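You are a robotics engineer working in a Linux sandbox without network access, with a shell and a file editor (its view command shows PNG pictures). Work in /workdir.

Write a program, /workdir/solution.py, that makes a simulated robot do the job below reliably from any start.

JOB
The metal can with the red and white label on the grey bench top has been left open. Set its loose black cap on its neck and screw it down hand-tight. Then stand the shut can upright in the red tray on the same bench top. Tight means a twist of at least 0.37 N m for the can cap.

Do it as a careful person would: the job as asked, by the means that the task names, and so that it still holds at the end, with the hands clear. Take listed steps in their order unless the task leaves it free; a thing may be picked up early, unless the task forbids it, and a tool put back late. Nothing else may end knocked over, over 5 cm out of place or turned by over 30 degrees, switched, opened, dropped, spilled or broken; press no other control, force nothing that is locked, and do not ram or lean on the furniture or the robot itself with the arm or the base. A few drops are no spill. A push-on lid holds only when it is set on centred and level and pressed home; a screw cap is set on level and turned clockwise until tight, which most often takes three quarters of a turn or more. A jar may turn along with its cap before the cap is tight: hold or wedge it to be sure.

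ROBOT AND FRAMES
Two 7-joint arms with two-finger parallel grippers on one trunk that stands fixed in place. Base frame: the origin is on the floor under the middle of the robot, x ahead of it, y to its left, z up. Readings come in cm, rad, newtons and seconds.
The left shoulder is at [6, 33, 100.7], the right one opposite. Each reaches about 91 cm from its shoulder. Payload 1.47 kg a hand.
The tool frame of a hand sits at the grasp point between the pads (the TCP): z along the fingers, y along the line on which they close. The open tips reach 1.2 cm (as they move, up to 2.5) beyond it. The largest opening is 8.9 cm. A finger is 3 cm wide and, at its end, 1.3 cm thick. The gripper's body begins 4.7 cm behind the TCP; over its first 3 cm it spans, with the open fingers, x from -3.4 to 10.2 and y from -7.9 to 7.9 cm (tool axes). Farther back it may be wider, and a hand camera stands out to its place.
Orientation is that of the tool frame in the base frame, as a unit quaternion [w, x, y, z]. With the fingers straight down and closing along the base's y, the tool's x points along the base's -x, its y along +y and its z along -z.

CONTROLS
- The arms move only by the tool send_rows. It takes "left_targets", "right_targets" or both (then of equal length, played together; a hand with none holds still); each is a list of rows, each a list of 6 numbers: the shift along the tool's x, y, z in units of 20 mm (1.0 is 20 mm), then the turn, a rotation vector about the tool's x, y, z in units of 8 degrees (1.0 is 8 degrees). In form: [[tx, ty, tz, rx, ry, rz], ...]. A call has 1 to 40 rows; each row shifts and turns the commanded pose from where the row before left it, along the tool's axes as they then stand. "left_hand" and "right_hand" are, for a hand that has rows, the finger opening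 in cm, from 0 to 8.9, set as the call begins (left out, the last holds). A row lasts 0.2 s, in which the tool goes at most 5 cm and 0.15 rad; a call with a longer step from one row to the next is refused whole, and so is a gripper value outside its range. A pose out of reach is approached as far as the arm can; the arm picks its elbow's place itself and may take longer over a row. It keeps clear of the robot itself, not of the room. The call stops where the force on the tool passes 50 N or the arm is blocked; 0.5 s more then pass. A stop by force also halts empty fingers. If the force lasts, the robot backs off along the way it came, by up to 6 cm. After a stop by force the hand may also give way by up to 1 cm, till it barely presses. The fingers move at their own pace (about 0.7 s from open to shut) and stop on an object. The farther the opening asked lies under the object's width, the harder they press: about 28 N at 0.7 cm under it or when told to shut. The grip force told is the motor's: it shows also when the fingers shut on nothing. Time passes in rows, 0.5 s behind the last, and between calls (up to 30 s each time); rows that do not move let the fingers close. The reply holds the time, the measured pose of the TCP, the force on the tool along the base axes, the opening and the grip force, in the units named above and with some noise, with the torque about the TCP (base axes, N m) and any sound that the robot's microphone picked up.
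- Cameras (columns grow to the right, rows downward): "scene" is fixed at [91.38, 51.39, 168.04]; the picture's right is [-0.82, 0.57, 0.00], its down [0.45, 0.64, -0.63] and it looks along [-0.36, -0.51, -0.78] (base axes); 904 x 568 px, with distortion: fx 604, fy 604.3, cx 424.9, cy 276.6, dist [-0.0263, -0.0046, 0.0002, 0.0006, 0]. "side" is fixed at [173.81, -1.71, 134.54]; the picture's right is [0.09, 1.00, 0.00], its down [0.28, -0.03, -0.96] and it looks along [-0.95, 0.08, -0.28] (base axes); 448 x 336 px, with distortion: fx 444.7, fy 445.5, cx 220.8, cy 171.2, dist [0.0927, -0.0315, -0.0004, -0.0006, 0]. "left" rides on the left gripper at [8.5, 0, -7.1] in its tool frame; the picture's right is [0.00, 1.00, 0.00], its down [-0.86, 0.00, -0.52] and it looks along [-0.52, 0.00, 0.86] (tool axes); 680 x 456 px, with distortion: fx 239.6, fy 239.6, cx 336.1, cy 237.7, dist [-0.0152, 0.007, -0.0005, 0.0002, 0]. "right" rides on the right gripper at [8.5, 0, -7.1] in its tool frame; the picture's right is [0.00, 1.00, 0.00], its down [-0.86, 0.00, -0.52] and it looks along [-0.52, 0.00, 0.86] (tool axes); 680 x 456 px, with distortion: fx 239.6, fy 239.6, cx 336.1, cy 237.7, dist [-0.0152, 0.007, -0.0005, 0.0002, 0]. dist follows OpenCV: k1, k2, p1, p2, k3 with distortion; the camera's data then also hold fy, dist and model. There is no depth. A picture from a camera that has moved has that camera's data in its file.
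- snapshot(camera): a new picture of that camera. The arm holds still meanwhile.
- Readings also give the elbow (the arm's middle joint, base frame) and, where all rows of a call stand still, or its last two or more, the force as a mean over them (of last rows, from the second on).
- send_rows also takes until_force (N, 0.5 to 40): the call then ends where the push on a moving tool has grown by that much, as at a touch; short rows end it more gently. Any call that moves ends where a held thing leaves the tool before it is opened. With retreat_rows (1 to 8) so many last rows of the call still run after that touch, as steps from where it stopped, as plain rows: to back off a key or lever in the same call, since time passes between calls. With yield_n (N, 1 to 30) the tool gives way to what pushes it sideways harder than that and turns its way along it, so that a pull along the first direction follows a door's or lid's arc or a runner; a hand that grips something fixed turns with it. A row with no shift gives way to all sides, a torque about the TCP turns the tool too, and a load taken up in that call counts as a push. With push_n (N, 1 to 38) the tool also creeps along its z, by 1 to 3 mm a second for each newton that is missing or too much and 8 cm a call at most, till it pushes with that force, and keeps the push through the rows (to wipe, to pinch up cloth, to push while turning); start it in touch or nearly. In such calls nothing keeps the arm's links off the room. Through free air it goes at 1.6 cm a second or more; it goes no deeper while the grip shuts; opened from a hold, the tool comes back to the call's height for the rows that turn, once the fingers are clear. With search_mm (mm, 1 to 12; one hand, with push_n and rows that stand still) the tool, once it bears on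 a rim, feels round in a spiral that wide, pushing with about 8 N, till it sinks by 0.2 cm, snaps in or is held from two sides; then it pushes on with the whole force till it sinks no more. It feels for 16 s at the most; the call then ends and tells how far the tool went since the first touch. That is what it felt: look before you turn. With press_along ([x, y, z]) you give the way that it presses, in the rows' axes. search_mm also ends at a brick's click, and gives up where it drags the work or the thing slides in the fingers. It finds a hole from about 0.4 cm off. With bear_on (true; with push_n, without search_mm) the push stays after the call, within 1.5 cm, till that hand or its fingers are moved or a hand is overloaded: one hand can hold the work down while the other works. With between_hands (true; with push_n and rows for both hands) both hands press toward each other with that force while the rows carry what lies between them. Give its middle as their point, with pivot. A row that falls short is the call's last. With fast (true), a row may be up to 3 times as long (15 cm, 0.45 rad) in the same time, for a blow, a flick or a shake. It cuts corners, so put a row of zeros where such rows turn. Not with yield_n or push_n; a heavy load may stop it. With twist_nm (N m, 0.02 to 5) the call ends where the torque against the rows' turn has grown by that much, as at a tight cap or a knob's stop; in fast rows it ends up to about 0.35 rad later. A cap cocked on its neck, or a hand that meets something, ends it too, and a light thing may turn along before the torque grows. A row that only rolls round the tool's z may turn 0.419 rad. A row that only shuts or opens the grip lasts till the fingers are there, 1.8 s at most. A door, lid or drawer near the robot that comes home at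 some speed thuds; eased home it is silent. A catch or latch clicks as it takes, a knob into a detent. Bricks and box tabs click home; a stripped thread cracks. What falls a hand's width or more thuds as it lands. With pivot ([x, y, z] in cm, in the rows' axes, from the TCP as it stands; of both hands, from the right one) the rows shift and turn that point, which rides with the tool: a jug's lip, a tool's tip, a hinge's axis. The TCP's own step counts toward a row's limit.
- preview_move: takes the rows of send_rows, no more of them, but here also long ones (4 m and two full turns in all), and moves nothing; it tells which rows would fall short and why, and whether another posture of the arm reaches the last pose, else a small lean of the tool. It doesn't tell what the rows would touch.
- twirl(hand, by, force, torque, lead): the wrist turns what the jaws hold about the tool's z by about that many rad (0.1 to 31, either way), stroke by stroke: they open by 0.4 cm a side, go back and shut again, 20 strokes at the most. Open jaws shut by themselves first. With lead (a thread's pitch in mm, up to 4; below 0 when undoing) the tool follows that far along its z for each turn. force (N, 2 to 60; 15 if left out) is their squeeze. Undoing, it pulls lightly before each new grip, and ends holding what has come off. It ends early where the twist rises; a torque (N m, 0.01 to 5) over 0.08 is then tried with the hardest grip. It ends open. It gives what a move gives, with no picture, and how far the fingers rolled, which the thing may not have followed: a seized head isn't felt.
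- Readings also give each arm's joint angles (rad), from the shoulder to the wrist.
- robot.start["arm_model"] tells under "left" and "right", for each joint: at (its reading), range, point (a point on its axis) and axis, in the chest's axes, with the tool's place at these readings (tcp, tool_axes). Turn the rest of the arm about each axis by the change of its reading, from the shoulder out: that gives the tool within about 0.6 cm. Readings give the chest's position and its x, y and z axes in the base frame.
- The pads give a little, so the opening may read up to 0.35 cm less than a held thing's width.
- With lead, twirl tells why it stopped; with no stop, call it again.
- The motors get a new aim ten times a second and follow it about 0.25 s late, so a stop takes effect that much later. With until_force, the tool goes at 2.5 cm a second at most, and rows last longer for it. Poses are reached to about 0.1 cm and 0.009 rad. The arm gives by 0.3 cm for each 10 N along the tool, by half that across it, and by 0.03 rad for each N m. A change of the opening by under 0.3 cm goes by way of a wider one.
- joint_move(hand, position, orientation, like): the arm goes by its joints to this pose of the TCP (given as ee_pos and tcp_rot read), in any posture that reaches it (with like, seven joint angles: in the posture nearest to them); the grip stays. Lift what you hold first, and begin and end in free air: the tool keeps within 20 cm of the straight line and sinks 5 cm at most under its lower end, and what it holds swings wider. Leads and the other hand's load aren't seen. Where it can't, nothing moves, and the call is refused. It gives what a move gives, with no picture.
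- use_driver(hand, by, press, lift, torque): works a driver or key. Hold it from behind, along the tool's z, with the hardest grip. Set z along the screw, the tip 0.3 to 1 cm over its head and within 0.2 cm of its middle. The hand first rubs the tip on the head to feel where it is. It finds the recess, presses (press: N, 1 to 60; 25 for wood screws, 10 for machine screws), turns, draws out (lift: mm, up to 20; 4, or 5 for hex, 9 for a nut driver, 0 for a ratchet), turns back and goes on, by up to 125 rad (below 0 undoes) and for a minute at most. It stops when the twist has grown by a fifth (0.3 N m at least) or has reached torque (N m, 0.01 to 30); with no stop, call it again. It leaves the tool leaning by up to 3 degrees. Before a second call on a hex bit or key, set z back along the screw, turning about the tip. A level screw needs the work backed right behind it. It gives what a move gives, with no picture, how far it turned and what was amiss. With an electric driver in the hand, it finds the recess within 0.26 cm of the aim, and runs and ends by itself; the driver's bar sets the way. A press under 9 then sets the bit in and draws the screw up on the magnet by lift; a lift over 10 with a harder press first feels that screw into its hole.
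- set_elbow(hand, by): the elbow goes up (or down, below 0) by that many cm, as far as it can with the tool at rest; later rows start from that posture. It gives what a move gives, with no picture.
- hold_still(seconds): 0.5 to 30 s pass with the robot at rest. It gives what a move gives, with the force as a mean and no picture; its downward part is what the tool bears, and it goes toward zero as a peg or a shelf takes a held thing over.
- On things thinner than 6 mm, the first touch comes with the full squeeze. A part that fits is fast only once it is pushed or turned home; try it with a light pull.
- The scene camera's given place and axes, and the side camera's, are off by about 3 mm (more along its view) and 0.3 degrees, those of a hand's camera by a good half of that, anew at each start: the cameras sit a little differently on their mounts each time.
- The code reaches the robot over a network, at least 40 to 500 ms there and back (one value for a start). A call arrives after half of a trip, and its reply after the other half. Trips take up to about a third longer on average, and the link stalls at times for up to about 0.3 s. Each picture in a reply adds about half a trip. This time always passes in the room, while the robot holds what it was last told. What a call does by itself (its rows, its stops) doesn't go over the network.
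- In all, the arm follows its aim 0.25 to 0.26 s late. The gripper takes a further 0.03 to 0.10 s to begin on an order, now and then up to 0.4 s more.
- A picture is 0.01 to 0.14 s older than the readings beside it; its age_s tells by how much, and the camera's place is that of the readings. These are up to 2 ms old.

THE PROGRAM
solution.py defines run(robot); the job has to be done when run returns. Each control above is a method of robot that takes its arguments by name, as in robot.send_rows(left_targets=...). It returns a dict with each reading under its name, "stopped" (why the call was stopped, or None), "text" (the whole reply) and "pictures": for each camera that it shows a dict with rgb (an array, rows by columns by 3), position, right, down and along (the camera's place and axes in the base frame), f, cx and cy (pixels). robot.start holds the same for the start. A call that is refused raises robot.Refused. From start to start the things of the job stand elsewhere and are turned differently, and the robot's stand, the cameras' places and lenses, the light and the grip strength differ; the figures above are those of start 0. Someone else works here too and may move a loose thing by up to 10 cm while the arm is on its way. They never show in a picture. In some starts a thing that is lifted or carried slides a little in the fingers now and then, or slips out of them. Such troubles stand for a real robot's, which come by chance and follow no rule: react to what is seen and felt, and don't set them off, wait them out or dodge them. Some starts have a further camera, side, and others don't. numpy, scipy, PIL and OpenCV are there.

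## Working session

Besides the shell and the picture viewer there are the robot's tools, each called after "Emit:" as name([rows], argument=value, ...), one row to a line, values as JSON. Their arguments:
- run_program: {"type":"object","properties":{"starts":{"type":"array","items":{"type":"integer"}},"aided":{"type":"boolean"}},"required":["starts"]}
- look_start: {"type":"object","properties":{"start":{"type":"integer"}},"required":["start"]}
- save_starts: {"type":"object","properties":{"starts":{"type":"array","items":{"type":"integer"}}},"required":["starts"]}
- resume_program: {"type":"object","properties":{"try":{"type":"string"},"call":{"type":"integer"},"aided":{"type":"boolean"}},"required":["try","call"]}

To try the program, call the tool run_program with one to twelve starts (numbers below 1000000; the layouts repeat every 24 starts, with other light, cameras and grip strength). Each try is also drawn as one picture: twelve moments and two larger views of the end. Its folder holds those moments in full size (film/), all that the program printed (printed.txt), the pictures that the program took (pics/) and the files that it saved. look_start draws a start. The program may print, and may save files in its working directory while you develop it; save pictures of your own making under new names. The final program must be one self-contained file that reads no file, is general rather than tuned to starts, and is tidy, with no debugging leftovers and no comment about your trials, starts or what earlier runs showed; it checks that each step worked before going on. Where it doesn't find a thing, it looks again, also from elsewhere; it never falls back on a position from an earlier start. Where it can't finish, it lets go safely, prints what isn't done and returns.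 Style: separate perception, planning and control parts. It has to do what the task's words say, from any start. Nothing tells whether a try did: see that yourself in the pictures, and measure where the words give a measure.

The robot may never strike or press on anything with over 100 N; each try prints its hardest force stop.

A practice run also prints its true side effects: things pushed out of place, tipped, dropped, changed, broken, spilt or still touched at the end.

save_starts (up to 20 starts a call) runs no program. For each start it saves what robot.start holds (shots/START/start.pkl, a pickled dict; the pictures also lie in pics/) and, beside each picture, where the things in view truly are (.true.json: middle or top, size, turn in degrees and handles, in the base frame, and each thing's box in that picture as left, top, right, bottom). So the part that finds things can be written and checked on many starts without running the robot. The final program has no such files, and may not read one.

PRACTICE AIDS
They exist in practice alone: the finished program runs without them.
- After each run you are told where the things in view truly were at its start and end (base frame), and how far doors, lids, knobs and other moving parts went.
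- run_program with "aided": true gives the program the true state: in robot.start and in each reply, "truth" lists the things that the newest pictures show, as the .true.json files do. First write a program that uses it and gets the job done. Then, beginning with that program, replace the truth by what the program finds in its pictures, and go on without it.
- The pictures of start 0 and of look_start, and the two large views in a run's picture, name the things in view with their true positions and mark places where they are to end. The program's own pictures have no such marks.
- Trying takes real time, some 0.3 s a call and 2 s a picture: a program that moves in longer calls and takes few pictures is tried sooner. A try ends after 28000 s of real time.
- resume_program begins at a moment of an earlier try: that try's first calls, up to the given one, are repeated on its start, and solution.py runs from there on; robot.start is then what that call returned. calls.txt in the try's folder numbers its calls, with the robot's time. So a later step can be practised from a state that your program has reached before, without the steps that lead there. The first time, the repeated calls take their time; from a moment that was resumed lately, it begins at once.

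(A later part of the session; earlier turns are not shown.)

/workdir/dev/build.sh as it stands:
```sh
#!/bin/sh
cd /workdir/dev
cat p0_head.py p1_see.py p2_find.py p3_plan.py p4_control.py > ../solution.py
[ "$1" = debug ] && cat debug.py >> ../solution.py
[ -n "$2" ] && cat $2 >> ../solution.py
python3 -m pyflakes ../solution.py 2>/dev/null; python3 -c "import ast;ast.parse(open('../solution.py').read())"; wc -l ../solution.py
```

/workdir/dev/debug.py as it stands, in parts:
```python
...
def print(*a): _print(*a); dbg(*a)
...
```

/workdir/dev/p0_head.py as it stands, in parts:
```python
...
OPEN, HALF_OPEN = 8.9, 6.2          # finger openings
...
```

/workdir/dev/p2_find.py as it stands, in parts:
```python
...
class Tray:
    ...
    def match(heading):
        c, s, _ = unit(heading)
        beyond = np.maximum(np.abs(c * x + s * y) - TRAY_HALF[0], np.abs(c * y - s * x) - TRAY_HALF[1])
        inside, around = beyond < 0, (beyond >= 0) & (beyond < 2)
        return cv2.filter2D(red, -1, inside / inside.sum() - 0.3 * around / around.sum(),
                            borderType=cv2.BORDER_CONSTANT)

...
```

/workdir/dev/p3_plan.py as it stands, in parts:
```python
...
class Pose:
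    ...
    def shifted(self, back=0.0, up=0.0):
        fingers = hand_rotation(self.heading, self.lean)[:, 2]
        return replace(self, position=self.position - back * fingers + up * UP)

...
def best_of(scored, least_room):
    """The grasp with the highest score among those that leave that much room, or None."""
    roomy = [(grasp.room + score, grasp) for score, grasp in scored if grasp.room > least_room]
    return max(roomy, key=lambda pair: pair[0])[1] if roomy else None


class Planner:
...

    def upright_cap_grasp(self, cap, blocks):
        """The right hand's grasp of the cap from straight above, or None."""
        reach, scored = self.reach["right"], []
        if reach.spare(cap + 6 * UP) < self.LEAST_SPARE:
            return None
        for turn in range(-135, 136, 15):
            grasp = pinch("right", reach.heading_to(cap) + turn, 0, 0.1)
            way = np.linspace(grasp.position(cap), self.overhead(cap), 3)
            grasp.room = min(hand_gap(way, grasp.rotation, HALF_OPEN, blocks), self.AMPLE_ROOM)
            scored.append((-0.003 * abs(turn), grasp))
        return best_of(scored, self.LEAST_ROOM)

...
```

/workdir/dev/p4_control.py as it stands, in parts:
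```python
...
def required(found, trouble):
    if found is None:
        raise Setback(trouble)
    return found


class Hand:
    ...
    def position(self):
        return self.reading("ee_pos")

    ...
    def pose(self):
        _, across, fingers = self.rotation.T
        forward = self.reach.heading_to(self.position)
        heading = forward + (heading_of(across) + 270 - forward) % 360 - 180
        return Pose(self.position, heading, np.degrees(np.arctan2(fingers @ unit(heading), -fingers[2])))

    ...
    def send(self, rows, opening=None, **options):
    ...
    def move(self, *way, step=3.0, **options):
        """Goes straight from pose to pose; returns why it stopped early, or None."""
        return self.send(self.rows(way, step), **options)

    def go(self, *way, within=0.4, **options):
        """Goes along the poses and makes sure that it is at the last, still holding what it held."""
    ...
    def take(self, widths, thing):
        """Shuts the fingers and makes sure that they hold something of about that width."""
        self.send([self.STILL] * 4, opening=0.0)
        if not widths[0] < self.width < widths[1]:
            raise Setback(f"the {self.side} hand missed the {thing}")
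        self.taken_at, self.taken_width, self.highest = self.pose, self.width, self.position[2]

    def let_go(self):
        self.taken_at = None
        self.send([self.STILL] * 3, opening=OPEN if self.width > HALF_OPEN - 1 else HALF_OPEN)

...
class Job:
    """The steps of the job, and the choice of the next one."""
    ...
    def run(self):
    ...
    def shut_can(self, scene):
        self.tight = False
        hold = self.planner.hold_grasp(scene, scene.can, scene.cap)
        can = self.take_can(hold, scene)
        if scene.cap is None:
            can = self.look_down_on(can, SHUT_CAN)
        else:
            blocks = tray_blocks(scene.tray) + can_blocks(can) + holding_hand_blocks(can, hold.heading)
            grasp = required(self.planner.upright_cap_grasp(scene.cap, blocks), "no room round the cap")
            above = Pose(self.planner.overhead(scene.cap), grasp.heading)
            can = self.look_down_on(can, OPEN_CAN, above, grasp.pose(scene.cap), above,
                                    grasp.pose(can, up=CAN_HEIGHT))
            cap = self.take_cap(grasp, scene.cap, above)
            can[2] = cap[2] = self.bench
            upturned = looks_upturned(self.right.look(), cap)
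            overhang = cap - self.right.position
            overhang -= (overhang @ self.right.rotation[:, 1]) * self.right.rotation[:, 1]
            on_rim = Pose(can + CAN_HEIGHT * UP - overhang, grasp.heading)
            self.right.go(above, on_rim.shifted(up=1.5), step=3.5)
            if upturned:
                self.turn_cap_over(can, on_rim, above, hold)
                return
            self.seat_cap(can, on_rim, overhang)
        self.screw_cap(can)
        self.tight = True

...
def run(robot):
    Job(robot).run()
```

```bash
cd /workdir/runs; grep -n -B32 -A3 "no room round" 054_start441/log.txt | grep -v "send_\|set_el\|joint" | cut -c1-260
```

```text
241-== survey
244-  #155 snap right
245-  #156 snap left
246-      find_tray -> Tray(centre=array([73.67, 30.52, 80.01]), heading=np.float64(-21.383759856369235)) (0.5s)
247-      find_thing -> [66.13 -6.8  80.  ] (1.1s)
248-      find_thing -> None (0.8s)
249-      read_scene -> None (2.3s)
253-  #160 snap right
254-  #161 snap left
255-      find_tray -> Tray(centre=array([73.69, 30.5 , 80.05]), heading=np.float64(-21.323505700569555)) (0.7s)
256-      find_thing -> [66.1  -6.82 80.  ] (2.0s)
257-      find_thing -> [ 72.97 -15.53  80.  ] (1.5s)
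258-      read_scene -> Scene(bench=np.float64(80.0), edge=60.0, tray=Tray(centre=array([73.69, 30.5 , 80.05]), heading=np.float64(-21.323505700569555)), can=array([66.1 , -6.82, 80.  ]), cap=array([ 72.97, -15.53,  80.  ]), cap_axis=None) (4.3s)
259-== take_can
262-      preview every row is in reach
264-  #165 snap left
265-      find_thing -> [66.02 -6.81 80.  ] (0.2s)
267-  #167 snap left
268-      refine_can_from_side -> [66.1  -6.91 80.  ] (0.0s)
269-      tray_has_moved -> False (0.0s)
273:Setback: no room round the cap
274-== clear_hands
276-  #172 [323] r set_e 0 {'by': np.float64(-14.230000000000004)} p=[ 50.02 -47.99 118.03] F=[-0.  1.  1.] Tz=-0.04 w=8.89 q=[-1.7  1.6  2.4  2.  -1.2  1.6  0. ] ez=104  
--
286-  #181 snap right
287-  #182 snap left
288-      find_tray -> Tray(centre=array([73.64, 30.45, 80.01]), heading=np.float64(-21.355367964083616)) (0.4s)
289-      find_thing -> [66.12 -6.75 80.  ] (0.8s)
290-      find_thing -> None (0.6s)
291-      read_scene -> None (1.9s)
294-  #185 snap right
295-  #186 snap left
296-      find_tray -> Tray(centre=array([73.66, 30.4 , 80.05]), heading=np.float64(-21.369052370915135)) (0.6s)
297-      find_thing -> [66.11 -6.74 80.  ] (1.7s)
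298-      find_thing -> [ 72.98 -15.49  80.  ] (1.3s)
299-      read_scene -> Scene(bench=np.float64(80.0), edge=60.0, tray=Tray(centre=array([73.66, 30.4 , 80.05]), heading=np.float64(-21.369052370915135)), can=array([66.11, -6.74, 80.  ]), cap=array([ 72.98, -15.49,  80.  ]), cap_axis=None) (3.6s)
300-== take_can
303-      preview every row is in reach
305-  #190 snap left
306-      find_thing -> [66.07 -6.78 80.  ] (0.1s)
308-  #192 snap left
309-      refine_can_from_side -> [66.16 -6.88 80.  ] (0.0s)
310-      tray_has_moved -> False (0.0s)
316:Setback: no room round the cap
317-== clear_hands
319-  #199 [373] r set_e 0 {'by': np.float64(-13.870000000000005)} p=[ 50.04 -48.06 117.92] F=[ 1. -1.  0.] Tz=0.02 w=8.89 q=[-1.7  1.6  2.4  2.  -1.2  1.5  0. ] ez=105  
```

View /workdir/runs/054_start452/film.png

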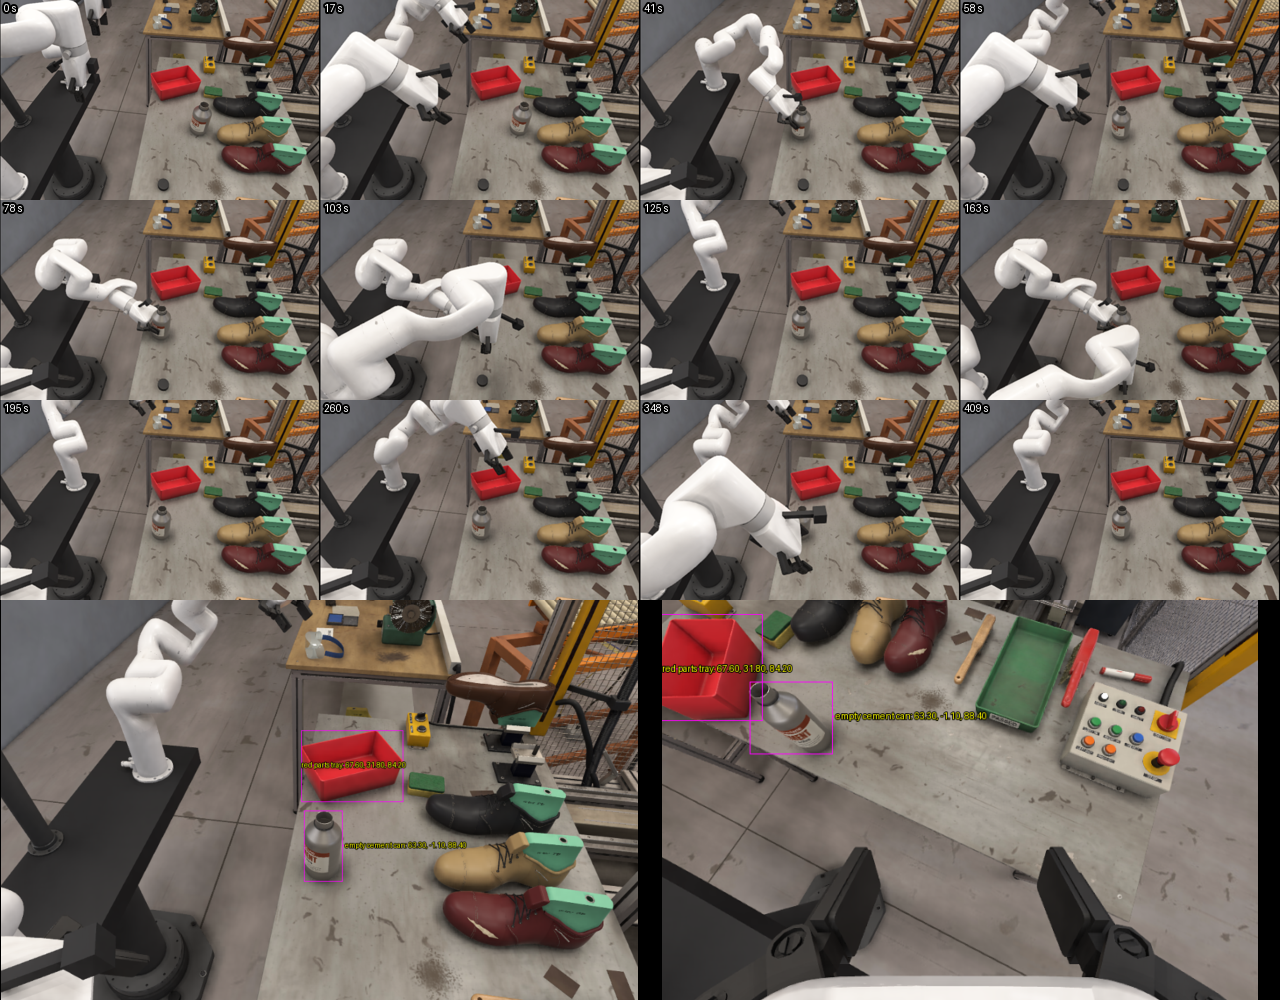

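```bash
cd /workdir/runs; grep -n -B8 -A32 "DROP row 5 of 13" 054_start452/log.txt | cut -c1-200; grep -n "TRUE can cap\|heard" 054_start452/log.txt | tail -8 | cut -c1-200
```

```text
148-  #90 [165] r send_ 1  p=[ 66.52 -23.4   82.41] F=[1. 0. 0.] Tz=0.01 w=6.19 q=[-0.7  1.3  1.4  1.5 -1.3  1.5  0.6] ez=108  
149-  #91 [167] r send_ 4 {'right_hand': 0.0} p=[ 66.52 -23.39  82.42] F=[-1.  0.  0.] Tz=0.03 w=4.12 q=[-0.7  1.3  1.4  1.5 -1.3  1.5  0.6] ez=108  
150-  #92 snap right
151-      looks_upturned -> False (0.0s)
152-  #93 [168] r send_ 5  p=[ 66.44 -23.58  98.95] F=[ 1. -0.  0.] Tz=-0.02 w=4.12 q=[-0.6  1.1  1.6  1.2 -1.1  1.7  0.5] ez=115  
153-        TRUE can cap [66.3, -23.6, 96.3] 0 -93.0
154-  #94 [171] r send_ 10 {'right_hand': 6.2} p=[ 66.1  -20.31 101.91] F=[-0.  0. -0.] Tz=0.0 w=6.21 q=[-0.5  1.   1.6  1.1 -1.1  1.8  0.5] ez=116  ['heard: thud, thud']
155-  #95 [175] r hold_ 0 {'seconds': 3} p=[ 66.1  -20.31 101.91] F=[-0. -0.  0.] Tz=0.0 w=6.21 q=[-0.5  1.   1.6  1.1 -1.1  1.8  0.5] ez=116  
156:DROP row 5 of 13 at [ 66.44 -23.58  98.95]
157-Setback: fake
158-== clear_hands
159-  #96 [176] r send_ 6  p=[ 66.1  -20.38 110.07] F=[1. 0. 1.] Tz=0.0 w=6.21 q=[-0.2  0.9  1.5  0.7 -1.1  2.   0.4] ez=117  
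160-  #97 [177] r send_ 1  p=[ 66.09 -20.34 110.05] F=[1. 1. 0.] Tz=-0.02 w=6.21 q=[-0.2  0.9  1.5  0.7 -1.1  2.   0.4] ez=117  
161-  #98 [180] r send_ 11 {'right_hand': 8.9} p=[ 49.93 -48.   118.13] F=[-0. -1. -1.] Tz=-0.01 w=8.89 q=[-1.7  1.6  2.4  2.  -1.1  1.5  0. ] ez=105  
162-  #99 [181] r joint 0  p=[ 49.96 -48.   118.02] F=[ 0. -0.  1.] Tz=0.0 w=8.89 q=[-2.2  1.   2.2  2.1 -0.6  1.  -0.3] ez=118  
163-  #100 [183] r set_e 0 {'by': np.float64(-13.950000000000003)} p=[ 50.09 -47.97 118.03] F=[0. 0. 0.] Tz=0.0 w=8.89 q=[-1.7  1.6  2.4  2.  -1.2  1.5  0. ] ez=105  
164-  #101 [184] l send_ 3 {'left_hand': 8.9} p=[63.32 -1.07 87.15] F=[-0. -0. -0.] Tz=-0.02 w=8.88 q=[-1.7 -1.3  2.1  2.1  0.2 -1.1  1. ] ez=104  
165-  #102 [186] l send_ 6  p=[56.06  2.36 88.17] F=[-0. -1.  0.] Tz=0.04 w=8.88 q=[-1.6 -1.3  2.1  2.4  0.3 -1.2  1. ] ez=107  
166-  #103 [188] l send_ 6  p=[ 56.1    2.34 104.88] F=[-0.  0.  0.] Tz=0.0 w=8.88 q=[-1.3 -0.8  1.7  2.5 -0.2 -1.   0.9] ez=120  
167-  #104 [191] l send_ 16 {'left_hand': 8.9} p=[ 49.98  47.95 118.09] F=[-1.  0.  0.] Tz=0.0 w=8.88 q=[-1.3  0.2  0.7  1.4 -2.5 -1.2  2. ] ez=129  
168-  #105 [195] l joint 0  p=[ 49.97  47.99 117.95] F=[-0.  0.  0.] Tz=0.03 w=8.88 q=[-2.2  1.   2.2  2.1 -0.6  1.  -0.3] ez=118  
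169-  #106 [197] l set_e 0 {'by': np.float64(-13.720000000000013)} p=[ 50.02  48.04 117.96] F=[-1.  0.  0.] Tz=0.02 w=8.88 q=[-1.7  1.6  2.4  2.  -1.2  1.5  0. ] ez=105  
170-== survey
171-  #107 [199] r send_ 10  p=[ 53.99 -20.   115.96] F=[ 0. -0. -1.] Tz=0.04 w=8.89 q=[-1.3  1.1  2.3  2.1 -1.3  1.3  0.8] ez=117  
172-  #108 [202] l send_ 9  p=[ 54.    24.1  116.05] F=[1. 1. 0.] Tz=-0.07 w=8.88 q=[-1.4  1.1  2.3  2.1 -1.3  1.3  0.8] ez=117  
173-  #109 snap right
174-  #110 snap left
175-      find_tray -> Tray(centre=array([67.43, 31.88, 79.88]), heading=np.float64(28.003311809730025)) (0.3s)
176-      find_thing -> [63.31 -1.03 80.  ] (0.6s)
177-      find_thing -> None (0.5s)
178-      read_scene -> None (1.4s)
179-  #111 [205] r send_ 6  p=[ 65.95 -32.27 116.04] F=[0. 0. 0.] Tz=0.01 w=8.89 q=[-1.2  1.1  2.   1.7 -1.3  1.4  0.5] ez=117  
180-  #112 [207] l send_ 7  p=[ 51.97  44.   115.9 ] F=[ 0.  0. -1.] Tz=0.02 w=8.88 q=[-1.7  1.4  2.3  2.2 -1.3  1.4  0.5] ez=109  
181-  #113 snap right
182-  #114 snap left
183-      find_tray -> Tray(centre=array([67.49, 31.84, 79.85]), heading=np.float64(207.9026368595304)) (0.7s)
184-      find_thing -> [63.29 -1.12 80.  ] (1.7s)
185-      find_thing -> None (1.4s)
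186-      read_scene -> None (3.8s)
187-  #115 [214] r send_ 12  p=[ 51.95  -1.83 116.05] F=[ 0. -0. -0.] Tz=-0.02 w=8.89 q=[-0.9  0.9  2.1  1.9 -1.3  1.2  0.9] ez=122  
188-  #116 [216] l send_ 6  p=[ 68.04  36.06 116.07] F=[0. 0. 1.] Tz=-0.04 w=8.88 q=[-1.2  1.   2.   1.6 -1.4  1.4  0.6] ez=117  
3:        TRUE can cap [67.0, -25.0, 80.8] 0 -90.0
93:        TRUE can cap [66.9, -25.3, 100.5] 0 -91.0
94:  #55 [100] r send_ 10 {'right_hand': 6.2} p=[ 66.19 -19.35 101.7 ] F=[-0. -1. -0.] Tz=0.02 w=6.25 q=[-0.5  1.   1.5  1.1 -1.   1.8  0.6] ez=116  ['heard: thud']
95:        TRUE can cap [66.5, -23.5, 80.8] 0 -95.0
153:        TRUE can cap [66.3, -23.6, 96.3] 0 -93.0
154:  #94 [171] r send_ 10 {'right_hand': 6.2} p=[ 66.1  -20.31 101.91] F=[-0.  0. -0.] Tz=0.0 w=6.21 q=[-0.5  1.   1.6  1.1 -1.1  1.8  0.5] ez=116  ['heard: thud, thud']
```

```bash
cd /workdir/runs; cat > ../dev/stuck.py <<'EOF'
import glob,re,sys
import numpy as np
n=0;tot=0
for f in sorted(glob.glob('/workdir/runs/*/log.txt')):
    L=open(f).read().split('\n'); cap=None; w={'r':9,'l':9}
    for i,l in enumerate(L):
        m=re.match(r'\s+TRUE can cap \[(.*?)\] (\S+)',l)
        if m: cap=np.array(eval('['+m.group(1)+']')); tilt=m.group(2)
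        m=re.match(r'\s+#(\d+) \[(\d+)\] ([rl]) (\S+) \d+ (\{.*?\})? ?p=\[(.*?)\].* w=(\S+)',l)
        if m:
            h=m.group(3); nw=float(m.group(7))
            if 3.8<w[h]<4.5 and nw>5.5 and cap is not None:
                tot+=1
                nxt=[x for x in L[i+1:i+7] if 'TRUE can cap' in x]
                if nxt:
                    c=[np.array(eval(re.search(r'\[.*?\]',x).group(0))) for x in nxt]
                    if max(x[2] for x in c)>cap[2]+0.6 or (np.hypot(*(c[0]-cap)[:2])>0.6 and c[0][2]>cap[2]-0.3):
                        n+=1; print(f.split('/')[-2],'#'+m.group(1),cap,tilt,[x.strip()[13:] for x in nxt])
            w[h]=nw
print(n,tot)
EOF
python3 ../dev/stuck.py | cut -c1-250
```

```text
025_start41 #180 [72.8 15.2 96.5] 2 ['[72.8, 15.9, 96.4] 0 9.0']
037_start345 #95 [65.9 -7.8 96.7] 1 ['[66.1, -7.2, 96.7] 0 -94.0']
045_start51 #141 [ 68.3   0.5 112. ] 90 ['[62.6, -7.7, 112.2] 90 -33.0']
046_start63 #67 [ 63.7 -22.5  82.1] 88 ['[63.4, -21.9, 82.1] 90 -71.0']
054_start440 #175 [64.7 -3.1 97.6] 179 ['[65.6, -2.6, 97.8] 176 48.0', '[65.5, -2.6, 100.7] 176 48.0', '[65.5, -2.6, 103.4] 175 48.0']
054_start441 #136 [ 71.1  -5.6 112. ] 90 ['[65.3, -13.7, 111.9] 90 -35.0']
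054_start443 #154 [ 68.1 -11.   97.6] 179 ['[69.0, -10.5, 97.6] 180 11.0']
054_start443 #178 [ 73.5  -9.9 112. ] 90 ['[73.1, -9.4, 112.0] 90 -35.0', '[67.2, -17.5, 112.0] 90 -35.0']
054_start448 #250 [ 70.2  -2.7 112. ] 90 ['[64.4, -10.7, 111.9] 90 145.0']
054_start458 #133 [ 72.8  -9.8 112.1] 90 ['[67.0, -18.0, 112.1] 90 -16.0']
10 419
```

```bash
cd /workdir/dev; cat > exp27.py <<'EOF'
class Stop(BaseException): pass
def experiment(spy):
    global looks_upturned
    job=Job(spy); real=looks_upturned; n=[0]
    def lu(*a):
        n[0]+=1; r=real(*a); return True if n[0]==1 else r
    looks_upturned=lu
    tc=job.turn_cap_over
    def turn(can,on_rim,above,hold):
        if n[0]==1: return tc(can,on_rim,above,hold)
        h=job.right; out=[]
        cap=lambda: np.array(spy.known['can cap']['centre'])
        for k in range(14):
            h.move(on_rim.shifted(up=-0.6),step=0.5,until_force=3); c0=cap(); p0=h.pose
            h.let_go(); c1=cap()
            h.go(h.pose.shifted(up=3.0)); c2=cap()
            h.send([h.STILL]*4,opening=0.0)
            out.append(f"{np.hypot(*(c1-c0)[:2]):.1f}/{c2[2]-c0[2]:.1f}"+('*' if h.width>1 else ''))
            if cap()[2]<95: out.append('fell'); break
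            if h.width<1:
                h.send([h.STILL]*3,opening=HALF_OPEN); c=cap()
                h.go(Pose(np.array([c[0],c[1],p0.position[2]]),p0.heading+7*(k%3-1)),step=0.5,within=0.15)
            h.take(job.CAP_WIDTHS,'cap'); on_rim=replace(on_rim,heading=h.pose.heading); h.go(on_rim.shifted(up=1.5))
        print('tilt',spy.known['can cap']['tilt'],' '.join(out)); raise Stop
    job.turn_cap_over=turn
    try: job.run()
    except Stop: pass
EOF
./build.sh debug exp27.py
```

```text
1561 ../solution.py
```

Emit:
run_program(starts=[440,443,446,448], aided=true)

```text
start 440: the program ran to its end; ended at 371 s after 169 calls; force stops 0; side effects: stock tipped; stock was dropped, not set down; picture: runs/055_start440/film.png
truly, at the start (base frame, cm): empty cement can middle [79.3, -1.1, 88.4], turned 147.0 degrees; red parts tray middle [73.3, 27.8, 84.2], turned 116.0 degrees
truly, at the end (base frame, cm): empty cement can middle [71.1, -8.5, 84.0], turned -116.0 degrees; red parts tray middle [73.3, 27.8, 84.2], turned 116.0 degrees
truly, parts that move: left out button slides from 0 (shut) to 4 (open) mm: -0 at the start, -0 to -0 on the way, -0 at the end
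Setback: the right hand did not get through: stopped in row 2 (right hand): the force on the tool changed by as much as was asked; the commanded pose now lies on the row's line, as far along as the tool got
Setback: could not find the can, its cap or the tray
Setback: could not find the can, its cap or the tray
Setback: could not find the can, its cap or the tray
Not done: the cap is not screwed tight and the can is not in the tray.

start 443: the program ran to its end; ended at 404 s after 169 calls; force stops 1, the hardest at 50 N; side effects: stock tipped; picture: runs/055_start443/film.png
truly, at the start (base frame, cm): empty cement can middle [70.3, -10.2, 88.4], turned 180.0 degrees; red parts tray middle [70.4, 23.0, 84.2], turned 70.0 degrees
truly, at the end (base frame, cm): empty cement can middle [56.9, -18.3, 4.0], turned -142.0 degrees; red parts tray middle [70.4, 23.0, 84.2], turned 70.0 degrees
truly, parts that move: left out button slides from 0 (shut) to 4 (open) mm: -0 at the start, -0 to -0 on the way, -0 at the end; enabling button slides from 0 (shut) to 4 (open) mm: -0 at the start, -0 to -0 on the way, -0 at the end
Setback: the right hand did not get through: stopped in row 4 (right hand): the force on the tool passed its limit at 50 N (the readings are from after the stop); the commanded pose is now the measured one
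Setback: could not find the can, its cap or the tray
Setback: could not find the can, its cap or the tray
Setback: could not find the can, its cap or the tray
Not done: the cap is not screwed tight and the can is not in the tray.

start 446: the program ran to its end; ended at 428 s after 253 calls; force stops 0; side effects: stock is still touched; stock/cap is still touched; picture: runs/055_start446/film.png
truly, at the start (base frame, cm): empty cement can middle [79.8, 9.1, 88.4], turned 151.0 degrees; red parts tray middle [67.0, 30.9, 84.2], turned -78.0 degrees
truly, at the end (base frame, cm): empty cement can middle [63.2, -1.0, 88.4], turned 151.0 degrees; red parts tray middle [67.0, 30.9, 84.2], turned -78.0 degrees; can cap middle [63.4, -1.1, 99.0], turned -48.0 degrees; torn shoe middle [103.8, -0.6, 86.9], turned 179.0 degrees; lasted shoe middle [103.0, 12.1, 86.9], turned -176.0 degrees
truly, parts that move: left out button slides from 0 (shut) to 4 (open) mm: -0 at the start, -0 to -0 on the way, -0 at the end
tilt 180 0.0/0.0 1.0/0.0 1.0/0.0 0.1/0.0 0.0/0.0 0.0/0.0 0.0/0.0 0.0/0.0 0.0/0.0 0.0/0.0 1.1/0.0 0.1/0.0 0.7/0.0 0.1/0.0

start 448: the program ran to its end; ended at 478 s after 251 calls; force stops 0; side effects: stock is still touched; stock/cap is still touched; picture: runs/055_start448/film.png
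truly, at the start (base frame, cm): empty cement can middle [76.7, -3.3, 88.4], turned 129.0 degrees; red parts tray middle [74.3, 34.0, 84.2], turned 67.0 degrees
truly, at the end (base frame, cm): empty cement can middle [65.0, -3.9, 88.4], turned 131.0 degrees; red parts tray middle [74.3, 34.0, 84.2], turned 67.0 degrees; can cap middle [64.9, -3.8, 99.1], turned -88.0 degrees
truly, parts that move: left out button slides from 0 (shut) to 4 (open) mm: -0 at the start, -0 to -0 on the way, -0 at the end
tilt 179 0.0/0.0 0.0/0.0 0.0/0.0 0.0/0.0 0.0/0.0 0.0/0.0 0.0/0.0 0.0/0.0 0.0/0.0 0.9/0.0 0.0/0.0 0.0/0.0 0.1/0.0 0.0/0.0
```

```bash
cd /workdir; cp dev/final_v3.py solution.py
```

```text
(no output)
```

```bash
cd /workdir/runs; for s in 440 443; do echo "=== $s"; awk '/== turn_cap_over/{f=1} f{print} /^Setback/{if(f)exit}' 055_start$s/log.txt | grep -v "set_e\|preview" | sed 's/q=\[[^]]*\] ez=[0-9]*//' | cut -c1-190 | head -64; done
```

```text
=== 440
== turn_cap_over
  #63 [128] r send_ 5 {'until_force': 3} p=[66.75 -7.22 99.21] F=[ 1. -0.  1.] Tz=0.0 w=4.11  stopped in row 5 (right hand): the force on the tool changed by as much as was asked; the  
        TRUE can cap [66.7, -7.1, 97.6] 1 -92.0
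  #64 [130] r send_ 3 {'right_hand': 6.2} p=[66.68 -7.07 99.19] F=[ 0.  1. -0.] Tz=0.0 w=6.17   
        TRUE can cap [66.7, -7.2, 96.7] 0 -92.0
  #65 [131] r send_ 2  p=[ 66.77  -7.21 102.15] F=[ 0. -1.  0.] Tz=-0.04 w=6.17   
== clear_hands
  #66 [133] r send_ 6  p=[ 66.62  -7.28 104.78] F=[0. 1. 1.] Tz=0.0 w=6.17   
  #67 [134] r send_ 1  p=[ 66.36  -7.32 104.88] F=[-0. -0.  1.] Tz=0.01 w=6.17   
  #68 [138] r send_ 16 {'right_hand': 8.9} p=[ 50.02 -48.08 117.98] F=[-1.  1.  0.] Tz=-0.01 w=8.83   
  #69 [140] r joint 0  p=[ 49.97 -47.97 117.95] F=[0. 0. 0.] Tz=0.0 w=8.83   
  #71 [143] l send_ 3 {'left_hand': 8.9} p=[66.73 -7.2  86.9 ] F=[2. 0. 0.] Tz=0.02 w=8.86   
  #72 [144] l send_ 6  p=[59.64 -3.84 87.85] F=[ 0.  0. -1.] Tz=0.02 w=8.86   
  #73 [146] l send_ 6  p=[ 59.65  -3.63 105.  ] F=[ 0.  1. -0.] Tz=-0.03 w=8.86   
  #74 [151] l send_ 19 {'left_hand': 8.9} p=[ 50.05  47.83 117.86] F=[ 1. -0. -0.] Tz=0.04 w=8.86   
  #75 [154] l joint 0  p=[ 49.98  48.02 118.03] F=[ 0.  0. -0.] Tz=-0.01 w=8.86   
  #77 [157] r send_ 1  p=[ 50.01 -47.98 118.  ] F=[ 0. -0.  0.] Tz=-0.03 w=8.83   
  #78 [161] l send_ 18  p=[ 59.78  -3.86 109.8 ] F=[-0.  0. -0.] Tz=0.01 w=8.86   
  #79 [162] l send_ 3 {'left_hand': 6.2} p=[ 59.72  -4.14 103.48] F=[ 0.  0. -0.] Tz=0.02 w=6.17   
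  #80 [163] l send_ 1 {'left_hand': 6.2} p=[ 59.8   -3.98 103.41] F=[ 0. -0. -0.] Tz=0.02 w=6.17   
  #81 [167] l send_ 8 {'until_force': 3} p=[66.08 -6.89 99.32] F=[-0.  1.  0.] Tz=-0.01 w=6.17   
  #82 [169] l send_ 4 {'left_hand': 0.0} p=[66.07 -6.89 99.34] F=[-0. -1.  0.] Tz=-0.01 w=4.1   
  #83 [170] l send_ 4  p=[ 65.98  -6.98 109.45] F=[ 1. -0. -2.] Tz=0.02 w=4.1   
        TRUE ment can [66.8, -7.4, 98.5] 0 147.0
        TRUE can cap [66.7, -7.4, 106.8] 0 -92.0
== pass_cap
  #84 [174] l joint 0  p=[ 72.02  -4.   112.03] F=[ 0. -1. -1.] Tz=0.04 w=4.1   
        TRUE ment can [66.4, -13.5, 112.0] 90 145.0
        TRUE can cap [71.1, -6.7, 112.0] 90 -35.0
  #85 [180] r joint 0  p=[ 62.72 -18.66 112.01] F=[-1.  0.  0.] Tz=0.0 w=8.83   
        TRUE ment can [71.7, -15.1, 112.2] 91 -180.0
        TRUE can cap [71.5, -6.9, 112.0] 91 4.0
  #86 [182] r send_ 3 {'right_hand': 6.2} p=[ 68.07 -12.03 111.94] F=[-1. -5.  1.] Tz=-0.23 w=6.32   
        TRUE ment can [77.5, -12.5, 112.0] 91 -139.0
        TRUE can cap [72.1, -6.3, 111.9] 91 43.0
  #87 [183] r send_ 1 {'right_hand': 6.2} p=[ 67.65 -11.05 111.97] F=[-3. -3. -0.] Tz=-0.19 w=6.26   
        TRUE ment can [77.8, -12.3, 112.1] 91 -136.0
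  #88 [183] r send_ 1 {'right_hand': 6.2} p=[ 67.94 -11.18 112.  ] F=[-4. -2. -1.] Tz=-0.1 w=6.26   
        TRUE ment can [78.0, -12.2, 112.1] 91 -134.0
        TRUE can cap [72.1, -6.5, 112.0] 91 47.0
  #89 [184] r send_ 1 {'right_hand': 6.2} p=[ 67.89 -11.24 111.96] F=[-2. -3. -1.] Tz=-0.12 w=6.23   
  #90 [186] r send_ 5 {'until_force': 3} p=[ 68.37 -10.47 111.93] F=[ 0. -0.  1.] Tz=0.01 w=6.23  stopped in row 2 (right hand): the force on the tool changed by as much as was asked; the  
        TRUE ment can [78.8, -11.2, 112.0] 90 -126.0
        TRUE can cap [72.1, -6.4, 112.0] 91 56.0
  #91 [188] r send_ 7  p=[ 62.65 -18.8  112.03] F=[ 0. -0. -0.] Tz=0.02 w=6.23   
  #92 [191] l joint 0  p=[ 50.01  47.97 117.99] F=[ 1. -0. -1.] Tz=-0.01 w=4.18   
        TRUE ment can [57.7, 44.3, 113.0] 73 -135.0
        TRUE can cap [50.6, 47.7, 115.3] 74 -108.0
Setback: the right hand did not get through: stopped in row 2 (right hand): the force on the tool changed by as much as was asked; the commanded pose now lies on the row's line, as far along
=== 443
== turn_cap_over
  #65 [137] r send_ 5 {'until_force': 3} p=[ 68.24 -10.78  99.31] F=[ 0. -0.  2.] Tz=-0.01 w=4.15  stopped in row 5 (right hand): the force on the tool changed by as much as was asked; the  
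        TRUE can cap [68.2, -10.8, 97.6] 0 -90.0
  #66 [138] r send_ 3 {'right_hand': 6.2} p=[ 68.24 -10.78  99.31] F=[ 1.  0. -1.] Tz=0.02 w=6.14   
        TRUE can cap [68.2, -10.9, 96.7] 0 -92.0
  #67 [140] r send_ 2  p=[ 68.29 -10.84 102.2 ] F=[-0.  0. -0.] Tz=0.01 w=6.14   
== clear_hands
  #68 [141] r send_ 6  p=[ 68.25 -10.71 103.68] F=[-0. -0. -0.] Tz=-0.01 w=6.14   
  #69 [142] r send_ 1  p=[ 68.22 -10.83 103.85] F=[0. 0. 0.] Tz=0.01 w=6.14   
  #70 [147] r send_ 15 {'right_hand': 8.9} p=[ 49.99 -47.82 118.21] F=[ 1.  0. -0.] Tz=-0.05 w=8.88   
  #71 [148] r joint 0  p=[ 50.05 -47.94 117.97] F=[-1. -1.  0.] Tz=0.01 w=8.88   
  #73 [152] l send_ 3 {'left_hand': 8.9} p=[ 68.27 -10.89  87.05] F=[-1. -0.  0.] Tz=0.02 w=8.88   
  #74 [154] l send_ 6  p=[61.07 -7.59 88.2 ] F=[-0.  1. -0.] Tz=-0.03 w=8.88   
  #75 [156] l send_ 6  p=[ 61.25  -7.48 104.78] F=[ 1. -0.  1.] Tz=-0.02 w=8.88   
  #76 [160] l send_ 20 {'left_hand': 8.9} p=[ 49.83  47.94 118.14] F=[0. 0. 1.] Tz=-0.01 w=8.88   
  #77 [165] l joint 0  p=[ 49.93  48.02 118.01] F=[-0. -1. -1.] Tz=-0.04 w=8.88   
  #79 [168] r send_ 1  p=[ 49.92 -48.15 118.1 ] F=[ 0. -0. -0.] Tz=-0.01 w=8.88   
  #80 [173] l send_ 20  p=[ 61.23  -7.74 110.3 ] F=[ 1. -1.  0.] Tz=-0.02 w=8.88   
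  #81 [175] l send_ 3 {'left_hand': 6.2} p=[ 61.26  -7.37 103.46] F=[-0.  0.  0.] Tz=0.01 w=6.22   
  #82 [176] l send_ 1 {'left_hand': 6.2} p=[ 61.26  -7.43 103.49] F=[-1.  0. -0.] Tz=-0.03 w=6.22   
  #83 [180] l send_ 9 {'until_force': 3} p=[ 67.38 -10.63  99.63] F=[-0. -0.  0.] Tz=-0.01 w=6.22   
  #84 [181] l send_ 1 {'until_force': 3} p=[ 67.44 -10.42  99.42] F=[-0. -0.  1.] Tz=0.0 w=6.22   
  #85 [183] l send_ 4 {'left_hand': 0.0} p=[ 67.44 -10.42  99.43] F=[-0.  0. -1.] Tz=-0.01 w=4.11   
  #86 [185] l send_ 4  p=[ 67.52 -10.35 109.3 ] F=[-0. -0. -1.] Tz=0.0 w=4.11   
        TRUE ment can [68.3, -10.8, 98.3] 1 -179.0
        TRUE can cap [68.4, -10.8, 106.5] 1 -91.0
== pass_cap
  #87 [189] l joint 0  p=[ 73.46  -7.57 111.97] F=[-1.  0. -1.] Tz=-0.03 w=4.11   
        TRUE ment can [67.9, -17.1, 112.0] 90 145.0
        TRUE can cap [72.6, -10.4, 112.0] 90 -35.0
  #88 [194] r joint 0  p=[ 63.91 -22.42 112.01] F=[-9. -7.  3.] Tz=0.56 w=8.89   
        TRUE ment can [66.3, -12.0, 111.4] 88 117.0
        TRUE can cap [73.8, -8.8, 111.7] 88 -73.0
  #89 [196] r send_ 4 {'right_hand': 6.2} p=[ 66.43 -19.22 111.36] F=[ 0.  0. -0.] Tz=-0.02 w=7.48  stopped in row 4 (right hand): the force on the tool passed its limit at 50 N (the reading
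        TRUE ment can [69.7, -8.7, 111.2] 87 120.0
        TRUE can cap [77.1, -5.2, 111.7] 87 -77.0
  #90 [198] r send_ 7  p=[ 60.93 -27.61 111.52] F=[ 0. -0. -0.] Tz=0.04 w=6.77   
  #91 [202] l joint 0  p=[ 49.95  48.06 117.97] F=[ 0. -0. -1.] Tz=0.01 w=4.14   
        TRUE ment can [45.6, 50.4, 111.9] 49 -138.0
        TRUE can cap [51.0, 47.5, 117.3] 49 -106.0
Setback: the right hand did not get through: stopped in row 4 (right hand): the force on the tool passed its limit at 50 N (the readings are from after the stop); the commanded pose is now t
```

```bash
cd /workdir/dev; cp p3_plan.py p3_plan.v8; cp p4_control.py p4_control.v8
python3 - <<'EOF'
p=open('p3_plan.py').read()
a='''    def upright_cap_grasp(self, cap, blocks):'''
assert a in p
p=p.replace(a,'''    def upright_cap_grasp(self, cap, blocks, least_room=LEAST_ROOM):''')
a='''            scored.append((-0.003 * abs(turn), grasp))
        return best_of(scored, self.LEAST_ROOM)'''
assert p.count(a)==1
p=p.replace(a,'''            scored.append((-0.003 * abs(turn), grasp))
        return best_of(scored, least_room)''')
open('p3_plan.py','w').write(p)
p=open('p4_control.py').read()
a='''            grasp = required(self.planner.upright_cap_grasp(scene.cap, blocks), "no room round the cap")'''
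assert a in p
p=p.replace(a,'''            grasp = required(self.planner.upright_cap_grasp(scene.cap, blocks, least_room=0.7),
                             "no room round the cap")''')
open('p4_control.py','w').write(p)
EOF
./build.sh; diff ../solution.py final_v3.py; cat t_up3.py
```

```text
1473 ../solution.py
799c799
<     def upright_cap_grasp(self, cap, blocks, least_room=LEAST_ROOM):
---
>     def upright_cap_grasp(self, cap, blocks):
809c809
<         return best_of(scored, least_room)
---
>         return best_of(scored, self.LEAST_ROOM)
1349,1350c1349
<             grasp = required(self.planner.upright_cap_grasp(scene.cap, blocks, least_room=0.7),
<                              "no room round the cap")
---
>             grasp = required(self.planner.upright_cap_grasp(scene.cap, blocks), "no room round the cap")
from dl import *
import os,re
def ratio(view, foot):
    top, near = foot + CAP_HEIGHT*UP, unit(near_side(view, foot, 40))
    a,b=brightness(view, top - 1.2*near), brightness(view, top + 0.7*near); ABS.append((round(b,1),round(a,1))); return a/b
ABS=[];out=[];seat=[];tiles=[]
for d in sorted(glob.glob('/workdir/runs/'+sys.argv[1])):
    if not os.path.exists(d+'/data.pkl') or not os.path.exists(d+'/log.txt'): continue
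    try: r=Run(os.path.basename(d))
    except Exception as e: continue
    L=open(d+'/log.txt').read().split('\n')
    for i,l in enumerate(L):
        if 'looks_upturned' in l:
            n=int(re.search(r'#(\d+)',[x for x in L[:i] if ' snap ' in x][-1]).group(1))
            foot=np.array([float(x) for x in re.search(r'\[(.*?)\]',[x for x in L[:i] if 'find_thing -> [' in x][-1]).group(1).split()]); foot[2]=80
            t=r.true(n,'can cap'); v=r.view(n)
            out.append((round(ratio(v,foot),2),t and t['tilt'],d[-12:]))
            tiles.append(cv2.getRectSubPix(v.rgb[...,::-1],(150,150),tuple(map(float,v.project(foot+UP)))))
        if l.startswith('== seat_cap'):
            sn=[x for x in L[i:i+10] if ' snap ' in x]; h=[x for x in L[i:i+12] if 'cap_foot_height -> 9' in x]
            if not sn or not h: continue
            n=int(re.search(r'#(\d+)',sn[0]).group(1)); z=float(h[0].split()[2])
            seat.append((round(ratio(r.view(n),np.append(r.tcp(n)[:2],z)),2),d[-12:]))
print(sorted(ABS)[:16]); print([x for x in ABS if x[1]<.75*x[0]]); seat.sort(); print(len(seat),seat[:6],seat[-2:])
tiles=tiles[:24]; tiles+=[tiles[0]*0]*(-len(tiles)%8)
cv2.imwrite('/tmp/up.png',np.vstack([np.hstack(tiles[i:i+8]) for i in range(0,len(tiles),8)]))
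```

```bash
cd /workdir/dev; sed 's/^print(sorted(ABS).*/up=sorted(o[0] for o in out if o[1] is not None and o[1]<20); dn=sorted(o[0] for o in out if o[1] is not None and o[1]>160); print("upright",len(up),up[:5],up[-2:]); print("upturned",len(dn),dn)/' t_up3.py > t_up4.py; python3 t_up4.py '0[45]*' 2>&1 | tail -5; cp ../solution.py final_v4.py; grep -c "development wrapper" ../solution.py
```

```text
upright 67 [0.94, 0.95, 0.95, 0.97, 0.98] [1.54, 1.56]
upturned 15 [0.11, 0.15, 0.19, 0.27, 0.31, 0.33, 0.34, 0.35, 0.35, 0.36, 0.37, 0.37, 0.39, 0.46, 0.59]
0
```

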